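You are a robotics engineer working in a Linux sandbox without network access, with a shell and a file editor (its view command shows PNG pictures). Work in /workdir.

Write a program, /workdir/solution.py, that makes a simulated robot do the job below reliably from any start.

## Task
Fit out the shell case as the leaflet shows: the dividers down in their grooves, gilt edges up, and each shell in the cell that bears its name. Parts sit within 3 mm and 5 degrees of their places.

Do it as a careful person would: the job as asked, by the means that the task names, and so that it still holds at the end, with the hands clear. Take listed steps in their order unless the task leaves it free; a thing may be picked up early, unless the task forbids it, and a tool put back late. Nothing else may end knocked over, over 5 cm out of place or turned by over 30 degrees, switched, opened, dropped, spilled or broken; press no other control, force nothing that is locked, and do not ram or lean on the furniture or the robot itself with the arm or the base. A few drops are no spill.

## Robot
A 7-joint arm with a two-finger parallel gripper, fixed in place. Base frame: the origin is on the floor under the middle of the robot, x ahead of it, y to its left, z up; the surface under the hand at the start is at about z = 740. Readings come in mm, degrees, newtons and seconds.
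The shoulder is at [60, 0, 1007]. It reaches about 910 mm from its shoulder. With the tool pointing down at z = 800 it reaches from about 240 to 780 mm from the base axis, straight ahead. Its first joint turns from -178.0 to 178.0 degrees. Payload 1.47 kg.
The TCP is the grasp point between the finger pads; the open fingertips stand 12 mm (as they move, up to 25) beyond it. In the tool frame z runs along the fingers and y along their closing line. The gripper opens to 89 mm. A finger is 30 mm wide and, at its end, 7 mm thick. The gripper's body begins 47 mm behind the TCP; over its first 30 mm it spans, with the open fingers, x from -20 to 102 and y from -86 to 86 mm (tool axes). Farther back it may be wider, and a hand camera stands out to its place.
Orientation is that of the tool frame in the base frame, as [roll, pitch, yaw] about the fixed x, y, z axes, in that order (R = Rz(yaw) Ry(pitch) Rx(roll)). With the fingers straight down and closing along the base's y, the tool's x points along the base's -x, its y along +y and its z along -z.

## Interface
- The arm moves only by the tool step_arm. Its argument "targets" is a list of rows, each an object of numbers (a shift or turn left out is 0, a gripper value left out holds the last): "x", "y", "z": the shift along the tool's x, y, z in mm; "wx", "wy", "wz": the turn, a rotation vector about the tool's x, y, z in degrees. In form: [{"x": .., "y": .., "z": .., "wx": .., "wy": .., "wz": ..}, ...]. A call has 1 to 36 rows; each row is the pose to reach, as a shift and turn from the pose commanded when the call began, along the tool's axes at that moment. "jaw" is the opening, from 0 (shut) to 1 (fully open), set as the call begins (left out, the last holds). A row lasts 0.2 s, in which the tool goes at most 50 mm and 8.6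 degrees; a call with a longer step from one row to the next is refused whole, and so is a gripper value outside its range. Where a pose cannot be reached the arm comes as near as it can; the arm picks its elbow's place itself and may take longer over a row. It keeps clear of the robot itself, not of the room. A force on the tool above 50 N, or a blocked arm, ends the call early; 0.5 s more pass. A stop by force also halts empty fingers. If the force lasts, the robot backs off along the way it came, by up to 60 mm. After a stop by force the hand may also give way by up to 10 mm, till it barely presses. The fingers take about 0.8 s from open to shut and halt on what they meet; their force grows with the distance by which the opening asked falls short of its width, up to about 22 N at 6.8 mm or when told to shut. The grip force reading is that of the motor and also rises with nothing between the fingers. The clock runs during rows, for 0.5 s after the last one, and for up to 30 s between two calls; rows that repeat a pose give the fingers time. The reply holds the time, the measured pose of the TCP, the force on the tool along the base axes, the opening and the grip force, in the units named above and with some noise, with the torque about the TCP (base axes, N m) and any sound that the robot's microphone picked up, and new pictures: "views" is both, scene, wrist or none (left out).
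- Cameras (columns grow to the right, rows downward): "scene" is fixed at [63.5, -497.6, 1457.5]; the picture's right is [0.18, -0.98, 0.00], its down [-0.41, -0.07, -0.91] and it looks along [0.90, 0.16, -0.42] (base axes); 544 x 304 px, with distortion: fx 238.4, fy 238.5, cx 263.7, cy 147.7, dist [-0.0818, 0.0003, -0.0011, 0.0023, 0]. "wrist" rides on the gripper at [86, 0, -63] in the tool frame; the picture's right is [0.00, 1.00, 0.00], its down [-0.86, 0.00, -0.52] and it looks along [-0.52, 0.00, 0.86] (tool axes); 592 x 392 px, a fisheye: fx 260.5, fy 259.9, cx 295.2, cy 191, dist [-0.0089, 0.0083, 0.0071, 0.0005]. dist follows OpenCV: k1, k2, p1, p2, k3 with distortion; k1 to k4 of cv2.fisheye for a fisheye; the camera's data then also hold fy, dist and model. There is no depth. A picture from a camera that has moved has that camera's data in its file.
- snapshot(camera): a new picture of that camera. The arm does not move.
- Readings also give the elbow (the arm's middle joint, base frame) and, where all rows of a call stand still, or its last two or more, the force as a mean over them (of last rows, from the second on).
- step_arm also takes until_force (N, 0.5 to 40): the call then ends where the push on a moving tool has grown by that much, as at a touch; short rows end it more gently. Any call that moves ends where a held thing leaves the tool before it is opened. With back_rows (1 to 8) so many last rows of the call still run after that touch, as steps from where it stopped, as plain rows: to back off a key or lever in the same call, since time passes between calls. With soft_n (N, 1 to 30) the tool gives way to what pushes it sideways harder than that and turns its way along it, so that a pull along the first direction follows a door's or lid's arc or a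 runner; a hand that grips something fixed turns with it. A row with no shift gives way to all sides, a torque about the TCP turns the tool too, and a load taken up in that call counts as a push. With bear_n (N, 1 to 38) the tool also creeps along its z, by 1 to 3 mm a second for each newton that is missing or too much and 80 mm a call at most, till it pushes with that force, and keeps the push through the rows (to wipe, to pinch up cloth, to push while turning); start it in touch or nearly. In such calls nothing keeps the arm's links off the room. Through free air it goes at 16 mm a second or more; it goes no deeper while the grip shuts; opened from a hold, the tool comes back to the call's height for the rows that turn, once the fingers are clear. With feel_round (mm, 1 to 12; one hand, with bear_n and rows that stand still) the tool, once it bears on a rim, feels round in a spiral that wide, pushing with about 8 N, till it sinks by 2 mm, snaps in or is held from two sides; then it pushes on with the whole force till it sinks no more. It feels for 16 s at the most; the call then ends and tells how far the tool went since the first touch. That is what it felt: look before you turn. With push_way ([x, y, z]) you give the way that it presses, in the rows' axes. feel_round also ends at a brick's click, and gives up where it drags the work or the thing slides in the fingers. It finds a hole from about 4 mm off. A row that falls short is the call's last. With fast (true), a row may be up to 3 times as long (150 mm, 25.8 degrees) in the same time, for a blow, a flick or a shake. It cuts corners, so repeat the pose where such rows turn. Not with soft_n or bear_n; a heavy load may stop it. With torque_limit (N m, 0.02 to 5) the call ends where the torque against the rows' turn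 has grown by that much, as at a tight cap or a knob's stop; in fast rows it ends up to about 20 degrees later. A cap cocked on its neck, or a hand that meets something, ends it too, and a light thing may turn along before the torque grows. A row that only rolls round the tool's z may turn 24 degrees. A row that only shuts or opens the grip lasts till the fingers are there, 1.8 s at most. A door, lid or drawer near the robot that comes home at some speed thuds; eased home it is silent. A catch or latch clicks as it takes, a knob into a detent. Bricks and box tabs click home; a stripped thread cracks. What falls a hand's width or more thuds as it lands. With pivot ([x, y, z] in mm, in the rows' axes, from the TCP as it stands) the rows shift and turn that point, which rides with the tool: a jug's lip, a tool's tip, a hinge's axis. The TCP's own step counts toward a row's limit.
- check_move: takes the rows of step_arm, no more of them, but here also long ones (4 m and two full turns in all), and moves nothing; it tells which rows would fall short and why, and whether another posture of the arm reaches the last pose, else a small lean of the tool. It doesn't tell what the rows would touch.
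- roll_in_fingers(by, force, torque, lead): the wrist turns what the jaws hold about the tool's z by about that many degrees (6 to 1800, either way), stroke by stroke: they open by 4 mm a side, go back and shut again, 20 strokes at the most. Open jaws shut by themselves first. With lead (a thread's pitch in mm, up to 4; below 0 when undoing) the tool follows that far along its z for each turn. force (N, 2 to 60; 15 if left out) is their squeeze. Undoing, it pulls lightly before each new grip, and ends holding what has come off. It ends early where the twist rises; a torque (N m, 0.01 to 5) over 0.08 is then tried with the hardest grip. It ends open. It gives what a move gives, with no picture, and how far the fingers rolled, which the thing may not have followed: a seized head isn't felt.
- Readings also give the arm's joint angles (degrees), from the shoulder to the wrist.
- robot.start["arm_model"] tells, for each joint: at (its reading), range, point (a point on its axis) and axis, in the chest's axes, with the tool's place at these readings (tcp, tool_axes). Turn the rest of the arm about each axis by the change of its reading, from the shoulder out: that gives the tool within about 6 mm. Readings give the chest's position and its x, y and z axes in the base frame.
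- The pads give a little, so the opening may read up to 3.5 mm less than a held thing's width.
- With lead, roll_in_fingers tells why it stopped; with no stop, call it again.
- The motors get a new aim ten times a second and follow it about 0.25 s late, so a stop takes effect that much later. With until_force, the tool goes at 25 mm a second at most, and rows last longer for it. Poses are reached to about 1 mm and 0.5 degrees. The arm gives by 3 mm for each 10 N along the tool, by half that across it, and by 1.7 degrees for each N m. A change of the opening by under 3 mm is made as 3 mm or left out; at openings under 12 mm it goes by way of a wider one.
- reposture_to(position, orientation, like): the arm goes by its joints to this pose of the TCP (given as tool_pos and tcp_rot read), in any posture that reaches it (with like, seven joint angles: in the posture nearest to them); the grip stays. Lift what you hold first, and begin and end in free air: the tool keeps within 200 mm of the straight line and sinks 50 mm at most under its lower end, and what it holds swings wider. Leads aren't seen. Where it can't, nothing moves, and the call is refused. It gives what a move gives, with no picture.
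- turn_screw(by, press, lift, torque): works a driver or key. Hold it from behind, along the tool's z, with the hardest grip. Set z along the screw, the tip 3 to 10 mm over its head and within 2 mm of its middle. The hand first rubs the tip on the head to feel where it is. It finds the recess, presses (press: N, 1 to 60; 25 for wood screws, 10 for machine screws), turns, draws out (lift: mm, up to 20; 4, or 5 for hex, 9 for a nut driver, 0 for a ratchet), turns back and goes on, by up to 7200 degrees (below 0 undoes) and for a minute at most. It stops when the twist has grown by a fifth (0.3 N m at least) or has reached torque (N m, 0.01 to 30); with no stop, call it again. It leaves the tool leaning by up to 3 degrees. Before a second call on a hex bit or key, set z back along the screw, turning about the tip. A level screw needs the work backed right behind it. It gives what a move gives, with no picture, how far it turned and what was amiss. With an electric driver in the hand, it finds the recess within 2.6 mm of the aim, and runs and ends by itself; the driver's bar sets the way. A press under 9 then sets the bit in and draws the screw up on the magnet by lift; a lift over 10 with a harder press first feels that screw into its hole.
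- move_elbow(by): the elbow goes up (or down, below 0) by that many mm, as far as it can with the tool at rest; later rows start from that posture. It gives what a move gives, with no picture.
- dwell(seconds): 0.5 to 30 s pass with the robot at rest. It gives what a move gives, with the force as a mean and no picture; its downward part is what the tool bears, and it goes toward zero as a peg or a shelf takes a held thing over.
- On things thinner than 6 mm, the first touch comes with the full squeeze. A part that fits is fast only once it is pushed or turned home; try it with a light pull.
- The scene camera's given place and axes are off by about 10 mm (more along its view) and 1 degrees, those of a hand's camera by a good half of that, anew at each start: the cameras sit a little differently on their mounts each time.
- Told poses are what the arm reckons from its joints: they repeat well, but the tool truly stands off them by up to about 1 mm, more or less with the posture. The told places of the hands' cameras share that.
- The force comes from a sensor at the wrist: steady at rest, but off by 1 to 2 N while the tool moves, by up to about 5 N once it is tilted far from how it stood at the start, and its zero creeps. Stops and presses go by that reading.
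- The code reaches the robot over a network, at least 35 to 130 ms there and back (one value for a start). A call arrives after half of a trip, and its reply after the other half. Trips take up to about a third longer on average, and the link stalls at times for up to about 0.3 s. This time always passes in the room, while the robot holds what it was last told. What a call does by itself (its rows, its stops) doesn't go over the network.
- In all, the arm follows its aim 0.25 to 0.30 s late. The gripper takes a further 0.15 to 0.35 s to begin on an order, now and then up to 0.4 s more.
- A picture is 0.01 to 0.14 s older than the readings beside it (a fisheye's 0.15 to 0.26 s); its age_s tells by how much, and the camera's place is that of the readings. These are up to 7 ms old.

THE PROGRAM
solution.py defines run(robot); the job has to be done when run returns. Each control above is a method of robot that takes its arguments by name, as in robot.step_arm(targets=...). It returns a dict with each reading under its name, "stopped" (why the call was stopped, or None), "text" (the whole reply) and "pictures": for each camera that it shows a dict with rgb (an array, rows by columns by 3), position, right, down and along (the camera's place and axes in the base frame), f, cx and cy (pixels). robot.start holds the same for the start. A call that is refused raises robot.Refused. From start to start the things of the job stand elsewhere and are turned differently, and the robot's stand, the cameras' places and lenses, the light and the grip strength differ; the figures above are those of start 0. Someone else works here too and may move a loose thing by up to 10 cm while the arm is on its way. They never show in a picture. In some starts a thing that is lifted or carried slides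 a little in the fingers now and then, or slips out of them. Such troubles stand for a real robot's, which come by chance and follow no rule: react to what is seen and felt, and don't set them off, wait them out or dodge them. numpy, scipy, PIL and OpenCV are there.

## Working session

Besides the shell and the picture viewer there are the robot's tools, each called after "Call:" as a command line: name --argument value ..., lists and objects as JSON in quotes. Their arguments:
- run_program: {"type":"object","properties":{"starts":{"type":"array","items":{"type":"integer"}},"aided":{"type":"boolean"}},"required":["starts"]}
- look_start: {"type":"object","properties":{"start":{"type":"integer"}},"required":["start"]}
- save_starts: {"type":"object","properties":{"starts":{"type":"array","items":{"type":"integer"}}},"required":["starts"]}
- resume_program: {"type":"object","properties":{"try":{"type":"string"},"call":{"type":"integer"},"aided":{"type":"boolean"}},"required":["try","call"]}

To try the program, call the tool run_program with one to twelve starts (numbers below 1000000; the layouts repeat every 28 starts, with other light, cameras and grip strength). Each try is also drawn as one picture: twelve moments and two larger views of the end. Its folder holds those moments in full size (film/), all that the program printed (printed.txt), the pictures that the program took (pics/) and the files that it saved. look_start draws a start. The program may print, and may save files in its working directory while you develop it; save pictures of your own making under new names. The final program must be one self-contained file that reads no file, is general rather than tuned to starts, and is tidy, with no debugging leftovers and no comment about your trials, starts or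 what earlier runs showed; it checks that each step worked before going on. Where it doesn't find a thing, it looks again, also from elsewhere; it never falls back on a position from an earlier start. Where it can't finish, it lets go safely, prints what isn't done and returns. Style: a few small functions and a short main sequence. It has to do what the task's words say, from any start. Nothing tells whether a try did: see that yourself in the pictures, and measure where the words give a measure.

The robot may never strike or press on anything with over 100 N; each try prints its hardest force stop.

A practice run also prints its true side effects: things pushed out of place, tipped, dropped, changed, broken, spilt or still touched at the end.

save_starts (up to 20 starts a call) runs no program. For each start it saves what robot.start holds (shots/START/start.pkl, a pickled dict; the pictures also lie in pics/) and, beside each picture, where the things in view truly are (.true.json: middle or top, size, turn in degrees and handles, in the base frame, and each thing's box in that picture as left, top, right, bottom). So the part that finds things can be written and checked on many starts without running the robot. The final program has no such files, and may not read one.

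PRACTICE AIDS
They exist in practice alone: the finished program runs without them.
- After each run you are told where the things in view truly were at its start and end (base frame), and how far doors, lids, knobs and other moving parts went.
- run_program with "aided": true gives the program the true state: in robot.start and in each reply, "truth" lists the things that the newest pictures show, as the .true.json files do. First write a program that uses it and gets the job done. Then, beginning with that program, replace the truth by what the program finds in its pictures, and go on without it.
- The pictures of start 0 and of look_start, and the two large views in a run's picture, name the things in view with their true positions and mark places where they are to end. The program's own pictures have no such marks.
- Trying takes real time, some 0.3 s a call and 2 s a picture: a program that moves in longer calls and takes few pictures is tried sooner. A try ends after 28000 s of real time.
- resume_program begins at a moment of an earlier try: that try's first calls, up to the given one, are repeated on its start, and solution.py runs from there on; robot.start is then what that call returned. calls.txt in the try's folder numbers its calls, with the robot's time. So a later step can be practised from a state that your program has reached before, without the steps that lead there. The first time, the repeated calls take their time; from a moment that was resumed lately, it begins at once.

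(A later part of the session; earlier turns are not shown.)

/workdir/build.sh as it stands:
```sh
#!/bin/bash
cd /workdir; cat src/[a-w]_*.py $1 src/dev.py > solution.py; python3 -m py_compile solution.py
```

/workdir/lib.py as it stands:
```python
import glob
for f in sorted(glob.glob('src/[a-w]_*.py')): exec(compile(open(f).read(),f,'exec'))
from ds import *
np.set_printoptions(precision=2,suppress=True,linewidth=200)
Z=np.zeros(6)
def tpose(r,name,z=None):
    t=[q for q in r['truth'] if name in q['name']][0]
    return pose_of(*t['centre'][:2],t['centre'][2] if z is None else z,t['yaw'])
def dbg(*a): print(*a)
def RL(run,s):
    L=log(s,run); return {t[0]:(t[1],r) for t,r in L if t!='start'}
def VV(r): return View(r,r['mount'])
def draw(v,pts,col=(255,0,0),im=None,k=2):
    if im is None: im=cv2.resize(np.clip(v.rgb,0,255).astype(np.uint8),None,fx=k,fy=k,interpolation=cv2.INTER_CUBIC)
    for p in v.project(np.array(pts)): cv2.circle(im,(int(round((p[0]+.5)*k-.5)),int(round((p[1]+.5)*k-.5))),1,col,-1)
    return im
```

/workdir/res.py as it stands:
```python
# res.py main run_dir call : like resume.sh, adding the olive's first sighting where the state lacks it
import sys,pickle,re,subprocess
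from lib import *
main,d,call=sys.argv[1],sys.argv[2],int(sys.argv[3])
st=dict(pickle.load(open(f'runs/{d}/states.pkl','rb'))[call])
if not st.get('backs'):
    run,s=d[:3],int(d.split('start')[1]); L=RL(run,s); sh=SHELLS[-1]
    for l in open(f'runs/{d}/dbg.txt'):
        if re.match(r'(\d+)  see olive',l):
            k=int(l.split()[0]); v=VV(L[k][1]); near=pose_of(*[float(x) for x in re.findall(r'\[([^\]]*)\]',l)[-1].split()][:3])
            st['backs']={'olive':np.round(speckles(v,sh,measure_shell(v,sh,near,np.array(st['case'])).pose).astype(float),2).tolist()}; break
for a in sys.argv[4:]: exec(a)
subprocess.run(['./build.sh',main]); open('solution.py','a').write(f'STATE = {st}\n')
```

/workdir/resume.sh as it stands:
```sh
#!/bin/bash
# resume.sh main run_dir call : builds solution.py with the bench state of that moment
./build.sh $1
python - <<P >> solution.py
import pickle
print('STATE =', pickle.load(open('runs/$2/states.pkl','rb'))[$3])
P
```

```bash
cd /workdir && python res.py src/x_exp.py 035_start119 231 && echo "NAMES=['scallop','starfish','urchin','cockle']" >> solution.py && tail -5 runs/035_start119/calls.txt && tail -12 runs/035_start119/dbg.txt
```

```text
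892 1486.6 s step_arm
893 1487.4 s step_arm
894 1489.0 s step_arm
895 1490.4 s step_arm
896 1491.5 s step_arm
498   snatch turret tips 30 short -0.2 gap 33 least 3 got 3.6 False [ 0.4  1.9 -1.5]
505  see turret [0.54, 0.76, 1.0] [606.6 -57.2 746.7  14. ]
505  cover turret 720 [599.1 -59.6 758.7]
505 LIE turret askew (90, [606.0, -57.0, 752.0]) off [-20.7  -6.4]
510   rake turret 0 [-18.4  -1.3] room 7.6 h 2.4 way 18.9
517  see turret [0.54, 0.72, 1.01] [599.3 -64.4 746.7 382.9]
517  cover turret 803 [590.5 -68.  758.7]
523  see turret [0.52, 0.72, 1.01] [599.  -64.8 746.7 382.6]
523  cover turret 746 [591.6 -68.3 758.7]
523 LIE turret askew (87, [599.0, -65.0, 752.0]) off [-12.  -13.6]
535   snatch turret tips 1 short 16.4 gap 18 least 0 got 0.0 False [-0.1  2.4  5.1]
537 LOST 1491.5 fish_out>lift_out>withdraw [591.6 -70.  806.7  10.1   0.2  -0. ] gap 3.9
```

Call:
resume_program --try "035_start119" --call 590 --aided true

```text
start 119: the program crashed; ended at 1278 s after 204 calls; force stops 0; side effects: none; picture: runs/038_start119/film.png
truly, at the start (base frame, mm): shell case middle [605.0, 0.0, 757.0], turned -90.0 degrees; long divider middle [553.0, 331.0, 760.0], turned 8.0 degrees; long divider middle [560.0, 283.0, 760.0], turned 8.0 degrees; short divider middle [567.0, 236.0, 760.0], turned 8.0 degrees; short divider middle [574.0, 188.0, 760.0], turned 8.0 degrees; small scallop shell middle [830.0, -319.0, 747.0], turned -6.0 degrees; small whelk shell middle [630.0, -299.0, 753.0], turned 5.0 degrees; small cockle shell middle [795.0, -186.0, 750.0], turned 119.0 degrees; small cowrie shell middle [399.0, -282.0, 750.0], turned -137.0 degrees; small red starfish middle [679.0, -204.0, 747.0], turned 78.0 degrees; small moon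 snail shell middle [759.0, -388.0, 750.0], turned -11.0 degrees; small turret shell middle [425.0, -83.0, 749.0], turned -41.0 degrees; small urchin shell middle [562.0, -360.0, 751.0], turned -156.0 degrees; small olive shell middle [772.0, -87.0, 750.0], turned -34.0 degrees
truly, at the end (base frame, mm): shell case middle [604.0, 29.0, 757.0], turned -89.0 degrees; long divider middle [639.0, 30.0, 760.0], turned 91.0 degrees; long divider middle [569.0, 29.0, 760.0], turned 91.0 degrees; short divider middle [604.0, -12.0, 760.0], turned 1.0 degrees; short divider middle [604.0, 70.0, 760.0], turned 1.0 degrees; small scallop shell middle [532.0, 122.0, 753.0], turned 51.0 degrees; small whelk shell middle [569.0, 172.0, 756.0], turned 22.0 degrees; small cockle shell middle [543.0, -43.0, 755.0], turned 86.0 degrees; small cowrie shell middle [399.0, -282.0, 750.0], turned -137.0 degrees; small red starfish middle [610.0, 39.0, 753.0], turned 19.0 degrees; small turret shell middle [605.0, -29.0, 753.0], turned -6.0 degrees; small urchin shell middle [531.0, 31.0, 757.0], turned 178.0 degrees; small olive shell middle [613.0, -187.0, 750.0], turned -39.0 degrees; divider block middle [564.0, 263.0, 747.0], turned 7.0 degrees; shell case leaflet middle [955.0, -54.0, 873.0], turned -91.0 degrees
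Traceback (most recent call last):
  File "solution.py", line 1849, in run
    _run(Spy(robot))
    ~~~~^^^^^^^^^^^^
  File "solution.py", line 1785, in run
    arm.go(arm.aim + 35 * UP, 8); PEEK(arm, shell, 'up')
    ~~~~~~^^^^^^^^^^^^^^^^^^^^^^
  File "solution.py", line 266, in go
    raise Trouble(f"the arm stopped on its way: {self.reply['stopped']}")
<run_path>.Trouble: the arm stopped on its way: stopped in row 4: the held thing left the tool; the commanded pose is now the measured one
```

```bash
cd /workdir && cat runs/038_start119/dbg.txt | cut -c1-200
```

```text
1 TILT small whelk shell [571.0, 168.0, 756.0] 23.0 90
1 TILT small cockle shell [543.0, -71.0, 755.0] 85.0 163
1 TILT small turret shell [605.0, -57.0, 752.0] -8.0 97
1 TILT small urchin shell [545.0, 12.0, 757.0] 179.0 180
1 TILT small olive shell [613.0, -187.0, 750.0] -39.0 90
7  see scallop [0.43, 0.79, 1.01] [533.4  76.7 746.7 411.5]
7 AT scallop upright 0 [ 4.6 -2.8]
7 [(-12, 74, 6, 90)]
12   down 9.2 [-0.2  0.   0.1]
15   down 6.7 [-0.3  0.2  0.7]
18   down 3.2 [-0.3  0.   0.4]
21   down 0.2 [-0.7  0.3  0.8]
23   push [ -0.9 -51.5  21.9] [ 0.  -1.2 -0.6] 73.9
24   peek pushed ([534.0, 95.0, 753.0], 0) 73.9
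25 TILT small scallop shell [535.0, 99.0, 762.0] 48.0 23
25   lift [  0.1 -45.9  38.7] [-0.3 -2.5  0.9] 74.5 None
26   peek lifted ([535.0, 99.0, 762.0], 23) 74.5
27   lift [ -1.1 -31.4  53.3] [ 0.1  0.7 -0.5] 73.9 None
28   peek lifted ([534.0, 94.0, 753.0], 0) 73.9
30   peek closing ([534.0, 94.0, 753.0], 0) 58.8
32 TILT small turret shell [605.0, -57.0, 752.0] -8.0 94
32   peek closing ([534.0, 94.0, 753.0], 0) 44.8
34   peek closing ([534.0, 94.0, 753.0], 0) 29.7
36   peek closing ([534.0, 94.0, 753.0], 0) 14.8
37   pried 0.0 False [-0.4  0.1 -0.2]
44  see scallop [0.42, 0.84, 1.02] [533.9  95.4 746.7 410.1]
50  see scallop [0.43, 0.85, 1.02] [534.   95.1 746.7 409.9]
50 AT scallop upright 0 [-13.2  -2.1]
50 [(9, 68, 0, 90)]
56   down -0.7 [ 0.  -0.4 -0.5]
58   push [  0.4 -49.3  18.4] [-0.6 -1.2 -0.6] 68.0
59   peek pushed ([535.0, 95.0, 753.0], 0) 68.0
60   lift [  0.3 -45.5  37.1] [-0.3 -2.9  0.1] 68.9 None
61   peek lifted ([534.0, 99.0, 762.0], 22) 68.9
62   lift [  0.2 -32.5  54.9] [-0.1  0.1 -0.5] 68.0 None
63   peek lifted ([534.0, 94.0, 753.0], 0) 68.0
65   peek closing ([534.0, 94.0, 753.0], 0) 54.9
67   peek closing ([534.0, 94.0, 753.0], 0) 40.9
69   peek closing ([534.0, 94.0, 753.0], 0) 28.0
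71   peek closing ([534.0, 94.0, 753.0], 0) 14.8
72   pried 0.0 False [-0.3  0.4 -0.4]
79  see starfish [0.47, 0.81, 1.02] [606.2  -3.  746.7 377. ]
79 AT starfish upright 0 [3.6 1. ]
79 [(-4, 68, 0, 90), (-8, 89, -12, 270)]
85   down 3.5 [0.  0.3 1.6]
88   down -0.7 [-0.7  0.4  0.7]
90   push [ -0.5 -59.1  18.7] [-0.4  1.2  0.9] 68.0
91   peek pushed ([609.0, 2.0, 753.0], 0) 68.0
92   lift [ -0.5 -27.8  35.9] [-0.6 -0.1 -0.3] 68.0 None
93   peek lifted ([609.0, 9.0, 753.0], 0) 68.0
94   lift [-0.7  4.6 54.7] [-0.9  0.4 -0.1] 68.0 None
95   peek lifted ([609.0, 9.0, 753.0], 0) 68.0
97   peek closing ([609.0, 9.0, 753.0], 0) 54.9
99   peek closing ([609.0, 9.0, 753.0], 0) 40.9
101   peek closing ([609.0, 9.0, 753.0], 0) 28.0
103   peek closing ([609.0, 9.0, 753.0], 0) 14.0
104   pried 0.0 False [-0.2  0.3 -0.1]
111  see starfish [0.49, 0.82, 1.03] [607.    8.8 746.7 377. ]
115  see starfish [0.52, 0.85, 1.03] [606.9   8.7 746.7 377. ]
115 AT starfish upright 0 [-7.9  1.7]
115 [(8, 65, 0, 90), (-19, 89, -12, 270)]
121   down -0.5 [-0.1 -0.1  0.2]
123   push [ -0.2 -49.5  19.6] [-0.1 -1.2 -0.5] 65.2
124   peek pushed ([609.0, 11.0, 753.0], 0) 65.2
125 TILT small red starfish [610.0, 14.0, 763.0] 16.0 22
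125   lift [  0.3 -46.   38. ] [-1.  -3.6  0.4] 65.5 None
126   peek lifted ([610.0, 14.0, 763.0], 23) 65.5
127 TILT small red starfish [610.0, 21.0, 770.0] 12.0 44
127   lift [  0.2 -36.1  54.5] [ 0. -2.  1.] 65.5 None
128   peek lifted ([610.0, 21.0, 770.0], 44) 65.5
130   peek closing ([610.0, 22.0, 770.0], 45) 54.0
132   peek closing ([611.0, 22.0, 771.0], 47) 41.2
133 TILT small red starfish [609.0, 44.0, 766.0] 15.0 31
134   peek closing ([609.0, 44.0, 766.0], 31) 27.7
135 LOST 1171.9 pry_up>open_to [606.   32.2 799.3   0.1   0.2   0.3] gap 14.8
136   peek closing ([609.0, 45.0, 766.0], 32) 14.8
137   pried 0.0 False [-0.2 -0.2 -0.8]
152  see urchin [0.85, 0.84, 1.14] [543.9  41.1 746.7 171. ]
152  back urchin [0.85, 0.91, 1.04] [544.1  40.8 746.7 184.7]
152 AT urchin back 180 [-11.9   9.4]
152 [(-1, 71, -12, 0), (7, 77, 12, 90), (-14, 62, 0, 180), (-20, 65, -19, 270)]
158   down -0.5 [-2.   0.   2.8]
160   push [  0.3 -54.1  24.3] [-1.   0.1  2.4] 77.3
161   peek pushed ([544.0, 40.0, 757.0], 180) 77.3
162 TILT small urchin shell [544.0, 43.0, 764.0] -177.0 151
162   lift [  0.8 -39.7  38.3] [-0.3 -3.5 -0.1] 78.1 None
163   peek lifted ([544.0, 43.0, 764.0], 152) 77.6
164 TILT small urchin shell [542.0, 49.0, 764.0] -173.0 109
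164   lift [ -0.1 -20.8  53.3] [-0.5  0.1 -0.3] 76.7 None
165   peek lifted ([542.0, 49.0, 764.0], 109) 76.7
166 TILT small urchin shell [542.0, 46.0, 761.0] -174.0 123
167   peek closing ([542.0, 46.0, 761.0], 123) 64.1
169   peek closing ([543.0, 46.0, 761.0], 124) 50.7
171   peek closing ([543.0, 46.0, 761.0], 125) 37.2
173   peek closing ([543.0, 46.0, 761.0], 125) 22.7
174   pried 0.3 False [-0.2 -4.1 16.1]
175 TILT small urchin shell [544.0, 56.0, 767.0] -179.0 90
176 TILT small urchin shell [541.0, 53.0, 766.0] -179.0 98
181  see urchin [0.82, 0.88, 1.14] [544.5  31.6 746.7 271.2]
181  back urchin [0.83, 0.89, 1.04] [544.7  32.2 746.7 232.1]
181 AT urchin back 180 [-3.1 10. ]
181 [(-1, 71, -12, 0), (-1, 77, 12, 90), (-14, 62, 0, 180), (-11, 65, -19, 270)]
187   down -0.2 [0.4 0.6 0.9]
189   push [ -0.2 -42.3  25.5] [-0.3  0.1  0.2] 71.1
190   peek pushed ([546.0, 32.0, 757.0], 180) 71.1
191 TILT small urchin shell [543.0, 32.0, 761.0] -177.0 140
191   lift [  0.2 -39.9  40.8] [ 0.   0.1 -0.2] 70.8 None
192   peek lifted ([543.0, 32.0, 760.0], 140) 70.8
193 TILT small urchin shell [551.0, 32.0, 765.0] -178.0 103
193   lift [  0.  -19.6  53.1] [ 0.3 -0.2 -0.3] 70.8 None
194   peek lifted ([551.0, 32.0, 765.0], 104) 70.8
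196   peek closing ([552.0, 32.0, 766.0], 99) 58.8
198   peek closing ([551.0, 32.0, 765.0], 106) 46.8
200   peek closing ([550.0, 32.0, 764.0], 108) 35.6
202   peek closing ([550.0, 32.0, 764.0], 108) 22.4
203   pried 14.0 True [-5.3 -0.7 10.4]
204 LOST 1277.6  [554.7  32.4 824.4  91.   -0.   -0.2] gap 0.0
204 TILT small urchin shell [529.0, 30.0, 758.0] 177.0 166
```

```bash
cd /workdir && ./build.sh src/x_main.py && grep -c STATE solution.py
```

```text
6
```

Call:
run_program --starts '[305,307,312,313,314,315,316,317,318,319,320,321]'

```text
start 305: the program ran to its end; ended at 1056 s after 645 calls; force stops 0; side effects: none; picture: runs/039_start305/film.png
truly, at the start (base frame, mm): shell case middle [509.0, 200.0, 757.0], turned -89.0 degrees; long divider middle [590.0, 538.0, 760.0], turned -8.0 degrees; long divider middle [584.0, 490.0, 760.0], turned -8.0 degrees; short divider middle [577.0, 443.0, 760.0], turned -8.0 degrees; short divider middle [570.0, 395.0, 760.0], turned -8.0 degrees; small scallop shell middle [580.0, -58.0, 747.0], turned -3.0 degrees; small whelk shell middle [761.0, -19.0, 753.0], turned 91.0 degrees; small cockle shell middle [305.0, -82.0, 750.0], turned 127.0 degrees; small cowrie shell middle [836.0, 30.0, 750.0], turned 158.0 degrees; small red starfish middle [668.0, 102.0, 747.0], turned -175.0 degrees; small moon snail shell middle [690.0, -26.0, 750.0], turned -161.0 degrees; small turret shell middle [850.0, -127.0, 749.0], turned -69.0 degrees; small urchin shell middle [550.0, -207.0, 751.0], turned 154.0 degrees; small olive shell middle [447.0, -54.0, 750.0], turned 170.0 degrees
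truly, at the end (base frame, mm): shell case middle [508.0, 200.0, 757.0], turned -89.0 degrees; long divider middle [543.0, 200.0, 760.0], turned 91.0 degrees; long divider middle [473.0, 199.0, 760.0], turned 91.0 degrees; short divider middle [509.0, 159.0, 760.0], turned 1.0 degrees; short divider middle [508.0, 240.0, 760.0], turned -179.0 degrees; small scallop shell middle [573.0, 282.0, 753.0], turned -88.0 degrees; small whelk shell middle [575.0, 201.0, 759.0], turned -90.0 degrees; small cockle shell middle [574.0, 120.0, 756.0], turned -90.0 degrees; small cowrie shell middle [503.0, 279.0, 756.0], turned -88.0 degrees; small red starfish middle [505.0, 200.0, 753.0], turned -89.0 degrees; small moon snail shell middle [506.0, 119.0, 756.0], turned -90.0 degrees; small turret shell middle [434.0, 280.0, 755.0], turned -89.0 degrees; small urchin shell middle [435.0, 198.0, 757.0], turned -89.0 degrees; small olive shell middle [437.0, 118.0, 756.0], turned -89.0 degrees; divider block middle [580.0, 466.0, 747.0], turned -8.0 degrees; shell case leaflet middle [884.0, 308.0, 873.0], turned -92.0 degrees
The case is fitted out.

start 307: the program ran to its end; ended at 893 s after 573 calls; force stops 0; side effects: none; picture: runs/039_start307/film.png
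truly, at the start (base frame, mm): shell case middle [629.0, 5.0, 757.0], turned -89.0 degrees; long divider middle [670.0, 333.0, 760.0], turned 2.0 degrees; long divider middle [672.0, 285.0, 760.0], turned 2.0 degrees; short divider middle [673.0, 237.0, 760.0], turned 2.0 degrees; short divider middle [675.0, 189.0, 760.0], turned 2.0 degrees; small scallop shell middle [641.0, -320.0, 747.0], turned -36.0 degrees; small whelk shell middle [748.0, -177.0, 753.0], turned 179.0 degrees; small cockle shell middle [521.0, -193.0, 750.0], turned -23.0 degrees; small cowrie shell middle [637.0, -400.0, 750.0], turned -158.0 degrees; small red starfish middle [647.0, -221.0, 747.0], turned -93.0 degrees; small moon snail shell middle [353.0, -216.0, 750.0], turned 176.0 degrees; small turret shell middle [428.0, -228.0, 749.0], turned -163.0 degrees; small urchin shell middle [447.0, -431.0, 751.0], turned 88.0 degrees; small olive shell middle [755.0, -240.0, 750.0], turned 163.0 degrees; divider block middle [672.0, 261.0, 747.0], turned 2.0 degrees
truly, at the end (base frame, mm): shell case middle [628.0, 5.0, 757.0], turned -89.0 degrees; long divider middle [662.0, 5.0, 760.0], turned -89.0 degrees; long divider middle [593.0, 4.0, 760.0], turned -89.0 degrees; short divider middle [629.0, -35.0, 760.0], turned 1.0 degrees; short divider middle [627.0, 46.0, 760.0], turned 1.0 degrees; small scallop shell middle [691.0, 86.0, 753.0], turned -90.0 degrees; small whelk shell middle [694.0, 6.0, 759.0], turned -89.0 degrees; small cockle shell middle [694.0, -74.0, 756.0], turned -89.0 degrees; small cowrie shell middle [622.0, 86.0, 756.0], turned -89.0 degrees; small red starfish middle [625.0, 5.0, 753.0], turned -88.0 degrees; small moon snail shell middle [625.0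, -77.0, 756.0], turned -89.0 degrees; small turret shell middle [552.0, 85.0, 755.0], turned -88.0 degrees; small urchin shell middle [555.0, 2.0, 757.0], turned -89.0 degrees; small olive shell middle [556.0, -77.0, 756.0], turned -88.0 degrees; divider block middle [672.0, 261.0, 747.0], turned 2.0 degrees
The case is fitted out.

start 312: the program ran to its end; ended at 5079 s after 2714 calls; force stops 0; side effects: none; picture: runs/039_start312/film.png
truly, at the start (base frame, mm): shell case middle [596.0, 304.0, 757.0], turned -92.0 degrees; long divider middle [602.0, 646.0, 760.0], turned -32.0 degrees; long divider middle [577.0, 605.0, 760.0], turned -32.0 degrees; short divider middle [552.0, 564.0, 760.0], turned -32.0 degrees; short divider middle [527.0, 523.0, 760.0], turned -32.0 degrees; small scallop shell middle [349.0, -36.0, 747.0], turned 134.0 degrees; small whelk shell middle [540.0, 136.0, 753.0], turned 171.0 degrees; small cockle shell middle [761.0, 15.0, 750.0], turned -138.0 degrees; small cowrie shell middle [364.0, 79.0, 750.0], turned -135.0 degrees; small red starfish middle [718.0, 116.0, 747.0], turned -45.0 degrees; small moon snail shell middle [496.0, 72.0, 750.0], turned -105.0 degrees; small turret shell middle [679.0, -57.0, 749.0], turned 173.0 degrees; small urchin shell middle [580.0, 65.0, 751.0], turned 79.0 degrees; small olive shell middle [428.0, 213.0, 750.0], turned 91.0 degrees
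truly, at the end (base frame, mm): shell case middle [595.0, 304.0, 757.0], turned -92.0 degrees; long divider middle [629.0, 303.0, 760.0], turned 88.0 degrees; long divider middle [560.0, 305.0, 760.0], turned 88.0 degrees; short divider middle [594.0, 264.0, 760.0], turned -2.0 degrees; short divider middle [596.0, 345.0, 760.0], turned -2.0 degrees; small scallop shell middle [662.0, 384.0, 753.0], turned -90.0 degrees; small whelk shell middle [680.0, 306.0, 756.0], turned -88.0 degrees; small cockle shell middle [658.0, 222.0, 756.0], turned -92.0 degrees; small cowrie shell middle [594.0, 384.0, 756.0], turned -91.0 degrees; small red starfish middle [592.0, 305.0, 753.0], turned -90.0 degrees; small moon snail shell middle [589.0, 222.0, 756.0], turned -91.0 degrees; small turret shell middle [523.0, 387.0, 755.0], turned -91.0 degrees; small urchin shell middle [520.0, 306.0, 757.0], turned -92.0 degrees; small olive shell middle [519.0, 225.0, 756.0], turned -91.0 degrees; divider block middle [570.0, 584.0, 747.0], turned -31.0 degrees; shell case leaflet middle [892.0, 308.0, 873.0], turned -91.0 degrees
Not done: the whelk is not in its place (the whelk does not stay in its place)

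start 313: the program ran to its end; ended at 1121 s after 707 calls; force stops 0; side effects: none; picture: runs/039_start313/film.png
truly, at the start (base frame, mm): shell case middle [495.0, 272.0, 757.0], turned -180.0 degrees; long divider middle [440.0, 593.0, 760.0], turned -3.0 degrees; long divider middle [437.0, 545.0, 760.0], turned -3.0 degrees; short divider middle [435.0, 498.0, 760.0], turned -3.0 degrees; short divider middle [432.0, 450.0, 760.0], turned -3.0 degrees; small scallop shell middle [470.0, -87.0, 747.0], turned -52.0 degrees; small whelk shell middle [678.0, 197.0, 753.0], turned -118.0 degrees; small cockle shell middle [643.0, 48.0, 750.0], turned 84.0 degrees; small cowrie shell middle [383.0, 10.0, 750.0], turned -73.0 degrees; small red starfish middle [750.0, -18.0, 747.0], turned 170.0 degrees; small moon snail shell middle [555.0, 23.0, 750.0], turned 80.0 degrees; small turret shell middle [703.0, 98.0, 749.0], turned 86.0 degrees; small urchin shell middle [566.0, -166.0, 751.0], turned 41.0 degrees; small olive shell middle [441.0, 87.0, 750.0], turned -111.0 degrees
truly, at the end (base frame, mm): shell case middle [494.0, 273.0, 757.0], turned -180.0 degrees; long divider middle [495.0, 239.0, 760.0], turned -180.0 degrees; long divider middle [494.0, 308.0, 760.0], turned 0.0 degrees; short divider middle [453.0, 273.0, 760.0], turned 90.0 degrees; short divider middle [535.0, 273.0, 760.0], turned 90.0 degrees; small scallop shell middle [575.0, 208.0, 753.0], turned 179.0 degrees; small whelk shell middle [495.0, 206.0, 759.0], turned 180.0 degrees; small cockle shell middle [413.0, 208.0, 756.0], turned 179.0 degrees; small cowrie shell middle [575.0, 276.0, 756.0], turned -179.0 degrees; small red starfish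 middle [494.0, 276.0, 753.0], turned 180.0 degrees; small moon snail shell middle [414.0, 277.0, 756.0], turned 180.0 degrees; small turret shell middle [576.0, 347.0, 755.0], turned 180.0 degrees; small urchin shell middle [494.0, 345.0, 757.0], turned 180.0 degrees; small olive shell middle [412.0, 345.0, 756.0], turned -179.0 degrees; divider block middle [436.0, 521.0, 747.0], turned -3.0 degrees; shell case leaflet middle [888.0, 267.0, 873.0], turned -90.0 degrees
The case is fitted out.

start 314: the program ran to its end; ended at 973 s after 601 calls; force stops 0; side effects: none; picture: runs/039_start314/film.png
truly, at the start (base frame, mm): shell case middle [597.0, 209.0, 757.0], turned -89.0 degrees; long divider middle [503.0, 546.0, 760.0], turned 8.0 degrees; long divider middle [510.0, 498.0, 760.0], turned 8.0 degrees; short divider middle [516.0, 451.0, 760.0], turned 8.0 degrees; short divider middle [523.0, 403.0, 760.0], turned 8.0 degrees; small scallop shell middle [746.0, -13.0, 747.0], turned 5.0 degrees; small whelk shell middle [493.0, -15.0, 753.0], turned -108.0 degrees; small cockle shell middle [642.0, 0.0, 750.0], turned 114.0 degrees; small cowrie shell middle [547.0, -190.0, 750.0], turned -142.0 degrees; small red starfish middle [769.0, 229.0, 747.0], turned 125.0 degrees; small moon snail shell middle [590.0, -109.0, 750.0], turned -139.0 degrees; small turret shell middle [566.0, -18.0, 749.0], turned 78.0 degrees; small urchin shell middle [413.0, -128.0, 751.0], turned 166.0 degrees; small olive shell middle [670.0, -238.0, 750.0], turned -139.0 degrees; divider block middle [513.0, 474.0, 747.0], turned 8.0 degrees
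truly, at the end (base frame, mm): shell case middle [595.0, 208.0, 757.0], turned -89.0 degrees; long divider middle [629.0, 209.0, 760.0], turned 91.0 degrees; long divider middle [561.0, 208.0, 760.0], turned 91.0 degrees; short divider middle [596.0, 168.0, 760.0], turned 1.0 degrees; short divider middle [594.0, 249.0, 760.0], turned -179.0 degrees; small scallop shell middle [660.0, 291.0, 753.0], turned -86.0 degrees; small whelk shell middle [662.0, 210.0, 759.0], turned -89.0 degrees; small cockle shell middle [662.0, 128.0, 756.0], turned -90.0 degrees; small cowrie shell middle [590.0, 289.0, 756.0], turned -89.0 degrees; small red starfish middle [591.0, 207.0, 753.0], turned -88.0 degrees; small moon snail shell middle [592.0, 127.0, 756.0], turned -86.0 degrees; small turret shell middle [520.0, 287.0, 755.0], turned -89.0 degrees; small urchin shell middle [522.0, 205.0, 757.0], turned -89.0 degrees; small olive shell middle [524.0, 125.0, 756.0], turned -87.0 degrees; divider block middle [513.0, 474.0, 747.0], turned 8.0 degrees; shell case leaflet middle [933.0, 129.0, 873.0], turned -90.0 degrees
The case is fitted out.

start 315: the program ran to its end; ended at 1041 s after 692 calls; force stops 0; side effects: none; picture: runs/039_start315/film.png
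truly, at the start (base frame, mm): shell case middle [605.0, 0.0, 757.0], turned -90.0 degrees; long divider middle [553.0, 331.0, 760.0], turned 8.0 degrees; long divider middle [560.0, 283.0, 760.0], turned 8.0 degrees; short divider middle [567.0, 236.0, 760.0], turned 8.0 degrees; short divider middle [574.0, 188.0, 760.0], turned 8.0 degrees; small scallop shell middle [830.0, -319.0, 747.0], turned -6.0 degrees; small whelk shell middle [630.0, -299.0, 753.0], turned 5.0 degrees; small cockle shell middle [795.0, -186.0, 750.0], turned 119.0 degrees; small cowrie shell middle [399.0, -282.0, 750.0], turned -137.0 degrees; small red starfish middle [679.0, -204.0, 747.0], turned 78.0 degrees; small moon snail shell middle [759.0, -388.0, 750.0], turned -11.0 degrees; small turret shell middle [425.0, -83.0, 749.0], turned -41.0 degrees; small urchin shell middle [562.0, -360.0, 751.0], turned -156.0 degrees; small olive shell middle [772.0, -87.0, 750.0], turned -34.0 degrees; divider block middle [563.0, 259.0, 747.0], turned 8.0 degrees
truly, at the end (base frame, mm): shell case middle [604.0, 0.0, 757.0], turned -90.0 degrees; long divider middle [639.0, 0.0, 760.0], turned -90.0 degrees; long divider middle [570.0, 0.0, 760.0], turned -90.0 degrees; short divider middle [605.0, -40.0, 760.0], turned 0.0 degrees; short divider middle [605.0, 40.0, 760.0], turned 0.0 degrees; small scallop shell middle [671.0, 80.0, 753.0], turned -88.0 degrees; small whelk shell middle [670.0, -1.0, 759.0], turned -89.0 degrees; small cockle shell middle [669.0, -82.0, 756.0], turned -91.0 degrees; small cowrie shell middle [601.0, 80.0, 756.0], turned -90.0 degrees; small red starfish middle [601.0, 0.0, 753.0], turned -89.0 degrees; small moon snail shell middle [601.0,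 -82.0, 756.0], turned -90.0 degrees; small turret shell middle [531.0, 82.0, 755.0], turned -90.0 degrees; small urchin shell middle [532.0, 0.0, 757.0], turned -90.0 degrees; small olive shell middle [532.0, -81.0, 756.0], turned -91.0 degrees; shell case leaflet middle [955.0, -54.0, 873.0], turned -91.0 degrees; divider block middle [563.0, 259.0, 747.0], turned 8.0 degrees
The case is fitted out.

start 316: the program ran to its end; ended at 1016 s after 708 calls; force stops 0; side effects: none; picture: runs/039_start316/film.png
truly, at the start (base frame, mm): shell case middle [430.0, 340.0, 757.0], turned -90.0 degrees; long divider middle [460.0, 663.0, 760.0], turned -4.0 degrees; long divider middle [457.0, 615.0, 760.0], turned -4.0 degrees; short divider middle [453.0, 567.0, 760.0], turned -4.0 degrees; short divider middle [449.0, 519.0, 760.0], turned -4.0 degrees; small scallop shell middle [458.0, 95.0, 747.0], turned -31.0 degrees; small whelk shell middle [760.0, 66.0, 753.0], turned -169.0 degrees; small cockle shell middle [436.0, -62.0, 750.0], turned 135.0 degrees; small cowrie shell middle [364.0, 51.0, 750.0], turned -122.0 degrees; small red starfish middle [634.0, -53.0, 747.0], turned -98.0 degrees; small moon snail shell middle [627.0, 50.0, 750.0], turned 130.0 degrees; small turret shell middle [604.0, 319.0, 749.0], turned -3.0 degrees; small urchin shell middle [670.0, 128.0, 751.0], turned 171.0 degrees; small olive shell middle [661.0, 229.0, 750.0], turned -146.0 degrees
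truly, at the end (base frame, mm): shell case middle [429.0, 340.0, 757.0], turned -90.0 degrees; long divider middle [463.0, 341.0, 760.0], turned 90.0 degrees; long divider middle [394.0, 340.0, 760.0], turned 90.0 degrees; short divider middle [429.0, 300.0, 760.0], turned 0.0 degrees; short divider middle [429.0, 381.0, 760.0], turned 0.0 degrees; small scallop shell middle [493.0, 421.0, 753.0], turned -91.0 degrees; small whelk shell middle [496.0, 341.0, 759.0], turned -92.0 degrees; small cockle shell middle [493.0, 260.0, 756.0], turned -90.0 degrees; small cowrie shell middle [425.0, 421.0, 756.0], turned -90.0 degrees; small red starfish middle [426.0, 341.0, 753.0], turned -89.0 degrees; small moon snail shell middle [425.0, 260.0, 756.0], turned -91.0 degrees; small turret shell middle [355.0, 421.0, 755.0], turned -89.0 degrees; small urchin shell middle [356.0, 341.0, 757.0], turned -90.0 degrees; small olive shell middle [356.0, 259.0, 756.0], turned -90.0 degrees; divider block middle [455.0, 591.0, 747.0], turned -4.0 degrees
The case is fitted out.

start 317: the program ran to its end; ended at 248 s after 158 calls; force stops 0; side effects: none; picture: runs/039_start317/film.png
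truly, at the start (base frame, mm): shell case middle [541.0, 297.0, 757.0], turned -97.0 degrees; long divider middle [505.0, 659.0, 760.0], turned 4.0 degrees; long divider middle [508.0, 611.0, 760.0], turned 4.0 degrees; short divider middle [512.0, 563.0, 760.0], turned 4.0 degrees; short divider middle [515.0, 515.0, 760.0], turned 4.0 degrees; small scallop shell middle [728.0, 305.0, 747.0], turned -166.0 degrees; small whelk shell middle [326.0, -125.0, 753.0], turned 5.0 degrees; small cockle shell middle [536.0, -38.0, 750.0], turned 157.0 degrees; small cowrie shell middle [721.0, -121.0, 750.0], turned 121.0 degrees; small red starfish middle [455.0, 8.0, 747.0], turned -106.0 degrees; small moon snail shell middle [727.0, 145.0, 750.0], turned 61.0 degrees; small urchin shell middle [553.0, 105.0, 751.0], turned 61.0 degrees; small olive shell middle [622.0, -92.0, 750.0], turned 26.0 degrees
truly, at the end (base frame, mm): shell case middle [541.0, 297.0, 757.0], turned -97.0 degrees; long divider middle [576.0, 293.0, 760.0], turned 83.0 degrees; long divider middle [508.0, 301.0, 760.0], turned 83.0 degrees; short divider middle [512.0, 563.0, 760.0], turned 4.0 degrees; short divider middle [515.0, 515.0, 760.0], turned 4.0 degrees; small scallop shell middle [728.0, 305.0, 747.0], turned -166.0 degrees; small whelk shell middle [326.0, -125.0, 753.0], turned 5.0 degrees; small cockle shell middle [536.0, -38.0, 750.0], turned 157.0 degrees; small cowrie shell middle [721.0, -121.0, 750.0], turned 121.0 degrees; small red starfish middle [455.0, 8.0, 747.0], turned -106.0 degrees; small moon snail shell middle [727.0, 145.0, 750.0], turned 61.0 degrees; small urchin shell middle [553.0, 105.0, 751.0], turned 61.0 degrees; small olive shell middle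 [622.0, -92.0, 750.0], turned 26.0 degrees; divider block middle [510.0, 587.0, 747.0], turned 4.0 degrees
Not done: the case is not fitted out (the short divider is no longer where it was)

start 318: the program ran to its end; ended at 957 s after 625 calls; force stops 0; side effects: none; picture: runs/039_start318/film.png
truly, at the start (base frame, mm): shell case middle [555.0, 250.0, 757.0], turned -90.0 degrees; long divider middle [474.0, 612.0, 760.0], turned -6.0 degrees; long divider middle [469.0, 565.0, 760.0], turned -6.0 degrees; short divider middle [464.0, 517.0, 760.0], turned -6.0 degrees; short divider middle [458.0, 469.0, 760.0], turned -6.0 degrees; small scallop shell middle [624.0, -9.0, 747.0], turned -47.0 degrees; small whelk shell middle [505.0, 68.0, 753.0], turned -92.0 degrees; small cockle shell middle [422.0, -198.0, 750.0], turned -83.0 degrees; small cowrie shell middle [432.0, -58.0, 750.0], turned 138.0 degrees; small red starfish middle [733.0, 108.0, 747.0], turned 36.0 degrees; small moon snail shell middle [744.0, -14.0, 750.0], turned 153.0 degrees; small turret shell middle [583.0, -188.0, 749.0], turned 42.0 degrees; small urchin shell middle [306.0, 148.0, 751.0], turned 96.0 degrees; small olive shell middle [492.0, -155.0, 750.0], turned -11.0 degrees; divider block middle [466.0, 541.0, 747.0], turned -6.0 degrees
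truly, at the end (base frame, mm): shell case middle [555.0, 250.0, 757.0], turned -90.0 degrees; long divider middle [590.0, 250.0, 760.0], turned 90.0 degrees; long divider middle [520.0, 250.0, 760.0], turned 90.0 degrees; short divider middle [555.0, 210.0, 760.0], turned 0.0 degrees; short divider middle [555.0, 291.0, 760.0], turned 0.0 degrees; small scallop shell middle [619.0, 330.0, 753.0], turned -88.0 degrees; small whelk shell middle [621.0, 249.0, 759.0], turned -90.0 degrees; small cockle shell middle [620.0, 168.0, 756.0], turned -90.0 degrees; small cowrie shell middle [551.0, 330.0, 756.0], turned -89.0 degrees; small red starfish middle [552.0, 251.0, 753.0], turned -90.0 degrees; small moon snail shell middle [550.0, 169.0, 756.0], turned -91.0 degrees; small turret shell middle [481.0, 331.0, 755.0], turned -90.0 degrees; small urchin shell middle [482.0, 250.0, 757.0], turned -90.0 degrees; small olive shell middle [482.0, 169.0, 756.0], turned -90.0 degrees; divider block middle [466.0, 541.0, 747.0], turned -6.0 degrees
The case is fitted out.

start 319: the program ran to its end; ended at 906 s after 613 calls; force stops 0; side effects: none; picture: runs/039_start319/film.png
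truly, at the start (base frame, mm): shell case middle [552.0, 139.0, 757.0], turned -89.0 degrees; long divider middle [538.0, 483.0, 760.0], turned -12.0 degrees; long divider middle [528.0, 436.0, 760.0], turned -12.0 degrees; short divider middle [519.0, 389.0, 760.0], turned -12.0 degrees; short divider middle [509.0, 342.0, 760.0], turned -12.0 degrees; small scallop shell middle [403.0, -186.0, 747.0], turned -81.0 degrees; small whelk shell middle [744.0, 248.0, 753.0], turned -128.0 degrees; small cockle shell middle [724.0, 37.0, 750.0], turned -146.0 degrees; small cowrie shell middle [517.0, -72.0, 750.0], turned 28.0 degrees; small red starfish middle [623.0, -137.0, 747.0], turned -140.0 degrees; small moon snail shell middle [593.0, -254.0, 750.0], turned 92.0 degrees; small turret shell middle [739.0, -38.0, 749.0], turned 13.0 degrees; small urchin shell middle [744.0, -134.0, 751.0], turned 132.0 degrees; small olive shell middle [375.0, 177.0, 750.0], turned 15.0 degrees
truly, at the end (base frame, mm): shell case middle [551.0, 139.0, 757.0], turned -89.0 degrees; long divider middle [585.0, 140.0, 760.0], turned 91.0 degrees; long divider middle [516.0, 138.0, 760.0], turned 91.0 degrees; short divider middle [552.0, 99.0, 760.0], turned 1.0 degrees; short divider middle [550.0, 180.0, 760.0], turned 1.0 degrees; small scallop shell middle [613.0, 221.0, 753.0], turned -88.0 degrees; small whelk shell middle [617.0, 141.0, 759.0], turned -88.0 degrees; small cockle shell middle [617.0, 59.0, 756.0], turned -90.0 degrees; small cowrie shell middle [545.0, 219.0, 756.0], turned -89.0 degrees; small red starfish middle [547.0, 139.0, 753.0], turned -89.0 degrees; small moon snail shell middle [548.0, 57.0, 756.0], turned -88.0 degrees; small turret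 shell middle [475.0, 220.0, 755.0], turned -89.0 degrees; small urchin shell middle [477.0, 138.0, 757.0], turned -89.0 degrees; small olive shell middle [479.0, 57.0, 756.0], turned -89.0 degrees; shell case leaflet middle [896.0, 168.0, 873.0], turned -88.0 degrees; divider block middle [523.0, 413.0, 747.0], turned -12.0 degrees
The case is fitted out.

start 320: the program ran to its end; ended at 853 s after 551 calls; force stops 0; side effects: none; picture: runs/039_start320/film.png
truly, at the start (base frame, mm): shell case middle [516.0, 120.0, 757.0], turned -101.0 degrees; long divider middle [509.0, 491.0, 760.0], turned -19.0 degrees; long divider middle [494.0, 445.0, 760.0], turned -19.0 degrees; short divider middle [478.0, 400.0, 760.0], turned -19.0 degrees; short divider middle [463.0, 355.0, 760.0], turned -19.0 degrees; small scallop shell middle [689.0, -206.0, 747.0], turned 5.0 degrees; small whelk shell middle [685.0, -118.0, 753.0], turned 67.0 degrees; small cockle shell middle [729.0, 197.0, 750.0], turned -122.0 degrees; small cowrie shell middle [512.0, -206.0, 750.0], turned -150.0 degrees; small red starfish middle [270.0, -81.0, 747.0], turned -163.0 degrees; small moon snail shell middle [715.0, 27.0, 750.0], turned 154.0 degrees; small turret shell middle [366.0, -239.0, 749.0], turned -156.0 degrees; small urchin shell middle [484.0, -117.0, 751.0], turned 105.0 degrees; small olive shell middle [591.0, -120.0, 750.0], turned -97.0 degrees
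truly, at the end (base frame, mm): shell case middle [517.0, 121.0, 757.0], turned -101.0 degrees; long divider middle [551.0, 114.0, 760.0], turned 79.0 degrees; long divider middle [483.0, 127.0, 760.0], turned 79.0 degrees; short divider middle [510.0, 80.0, 760.0], turned -11.0 degrees; short divider middle [524.0, 160.0, 760.0], turned 169.0 degrees; small scallop shell middle [689.0, -206.0, 747.0], turned 5.0 degrees; small whelk shell middle [685.0, -118.0, 753.0], turned 67.0 degrees; small cockle shell middle [729.0, 197.0, 750.0], turned -122.0 degrees; small cowrie shell middle [512.0, -206.0, 750.0], turned -150.0 degrees; small red starfish middle [270.0, -81.0, 747.0], turned -163.0 degrees; small turret shell middle [366.0, -239.0, 749.0], turned -156.0 degrees; small urchin shell middle [484.0, -117.0, 751.0], turned 105.0 degrees; small olive shell middle [591.0, -120.0, 750.0], turned -97.0 degrees; divider block middle [486.0, 422.0, 747.0], turned -19.0 degrees; shell case leaflet middle [905.0, 167.0, 873.0], turned -93.0 degrees
Not done: the case is not fitted out (the short divider is not down in its groove)

start 321: the program crashed; ended at 454 s after 283 calls; force stops 0; side effects: none; picture: runs/039_start321/film.png
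truly, at the start (base frame, mm): shell case middle [463.0, 261.0, 757.0], turned 180.0 degrees; long divider middle [483.0, 593.0, 760.0], turned 26.0 degrees; long divider middle [504.0, 550.0, 760.0], turned 26.0 degrees; short divider middle [525.0, 507.0, 760.0], turned 26.0 degrees; short divider middle [547.0, 464.0, 760.0], turned 26.0 degrees; small scallop shell middle [730.0, -56.0, 747.0], turned -25.0 degrees; small whelk shell middle [702.0, 372.0, 753.0], turned -48.0 degrees; small cockle shell middle [647.0, -150.0, 750.0], turned 111.0 degrees; small cowrie shell middle [395.0, 54.0, 750.0], turned 9.0 degrees; small red starfish middle [614.0, 47.0, 747.0], turned -92.0 degrees; small moon snail shell middle [735.0, 91.0, 750.0], turned 23.0 degrees; small turret shell middle [515.0, -78.0, 749.0], turned -161.0 degrees; small urchin shell middle [502.0, -152.0, 751.0], turned 68.0 degrees; small olive shell middle [529.0, 31.0, 750.0], turned -123.0 degrees; divider block middle [515.0, 528.0, 747.0], turned 26.0 degrees
truly, at the end (base frame, mm): shell case middle [463.0, 261.0, 757.0], turned 180.0 degrees; long divider middle [462.0, 227.0, 760.0], turned 180.0 degrees; long divider middle [463.0, 296.0, 760.0], turned 0.0 degrees; short divider middle [422.0, 262.0, 760.0], turned 90.0 degrees; short divider middle [503.0, 261.0, 760.0], turned 90.0 degrees; small scallop shell middle [730.0, -56.0, 747.0], turned -25.0 degrees; small whelk shell middle [702.0, 372.0, 753.0], turned -48.0 degrees; small cockle shell middle [647.0, -150.0, 750.0], turned 111.0 degrees; small cowrie shell middle [395.0, 54.0, 750.0], turned 9.0 degrees; small red starfish middle [614.0, 47.0, 747.0], turned -92.0 degrees; small moon snail shell middle [735.0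, 91.0, 750.0], turned 23.0 degrees; small turret shell middle [515.0, -78.0, 749.0], turned -161.0 degrees; small urchin shell middle [502.0, -152.0, 751.0], turned 68.0 degrees; small olive shell middle [529.0, 31.0, 750.0], turned -123.0 degrees
Traceback (most recent call last):
  File "solution.py", line 1875, in run
    _run(Spy(robot))
    ~~~~^^^^^^^^^^^^
  File "solution.py", line 1810, in run
    amiss = lay_out_shells(bench)
  File "solution.py", line 1793, in lay_out_shells
    settled &= attempt(bench, place_shell, shell, tries=2)
               ~~~~~~~^^^^^^^^^^^^^^^^^^^^^^^^^^^^^^^^^^^^
  File "solution.py", line 1775, in attempt
    return step(bench, *arguments)
  File "solution.py", line 1758, in place_shell
    elif upright and (grip := direct_grip(bench, shell, pose)):
                              ~~~~~~~~~~~^^^^^^^^^^^^^^^^^^^^
  File "solution.py", line 1210, in direct_grip
    grips = [grip for grip in grips if grip.sound and opening(bench, shell, pose, grip)
                                                      ~~~~~~~^^^^^^^^^^^^^^^^^^^^^^^^^^
  File "solution.py", line 1187, in opening
    tool, obstacles = grip.on(pose), surroundings(bench, shell)
                                     ~~~~~~~~~~~~^^^^^^^^^^^^^^
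  File "solution.py", line 1182, in surroundings
    return walls(bench.case) + others + [box(bench.rack_middle, *RACK, 15)]
                                         ~~~^^^^^^^^^^^^^^^^^^^^^^^^^^^^^^
  File "solution.py", line 489, in box
    return pose_of(*pose[:2], TABLE + height / 2, pose[3]), np.array([half_x, half_y, height / 2])
                    ~~~~^^^^
TypeError: 'NoneType' object is not subscriptable
```

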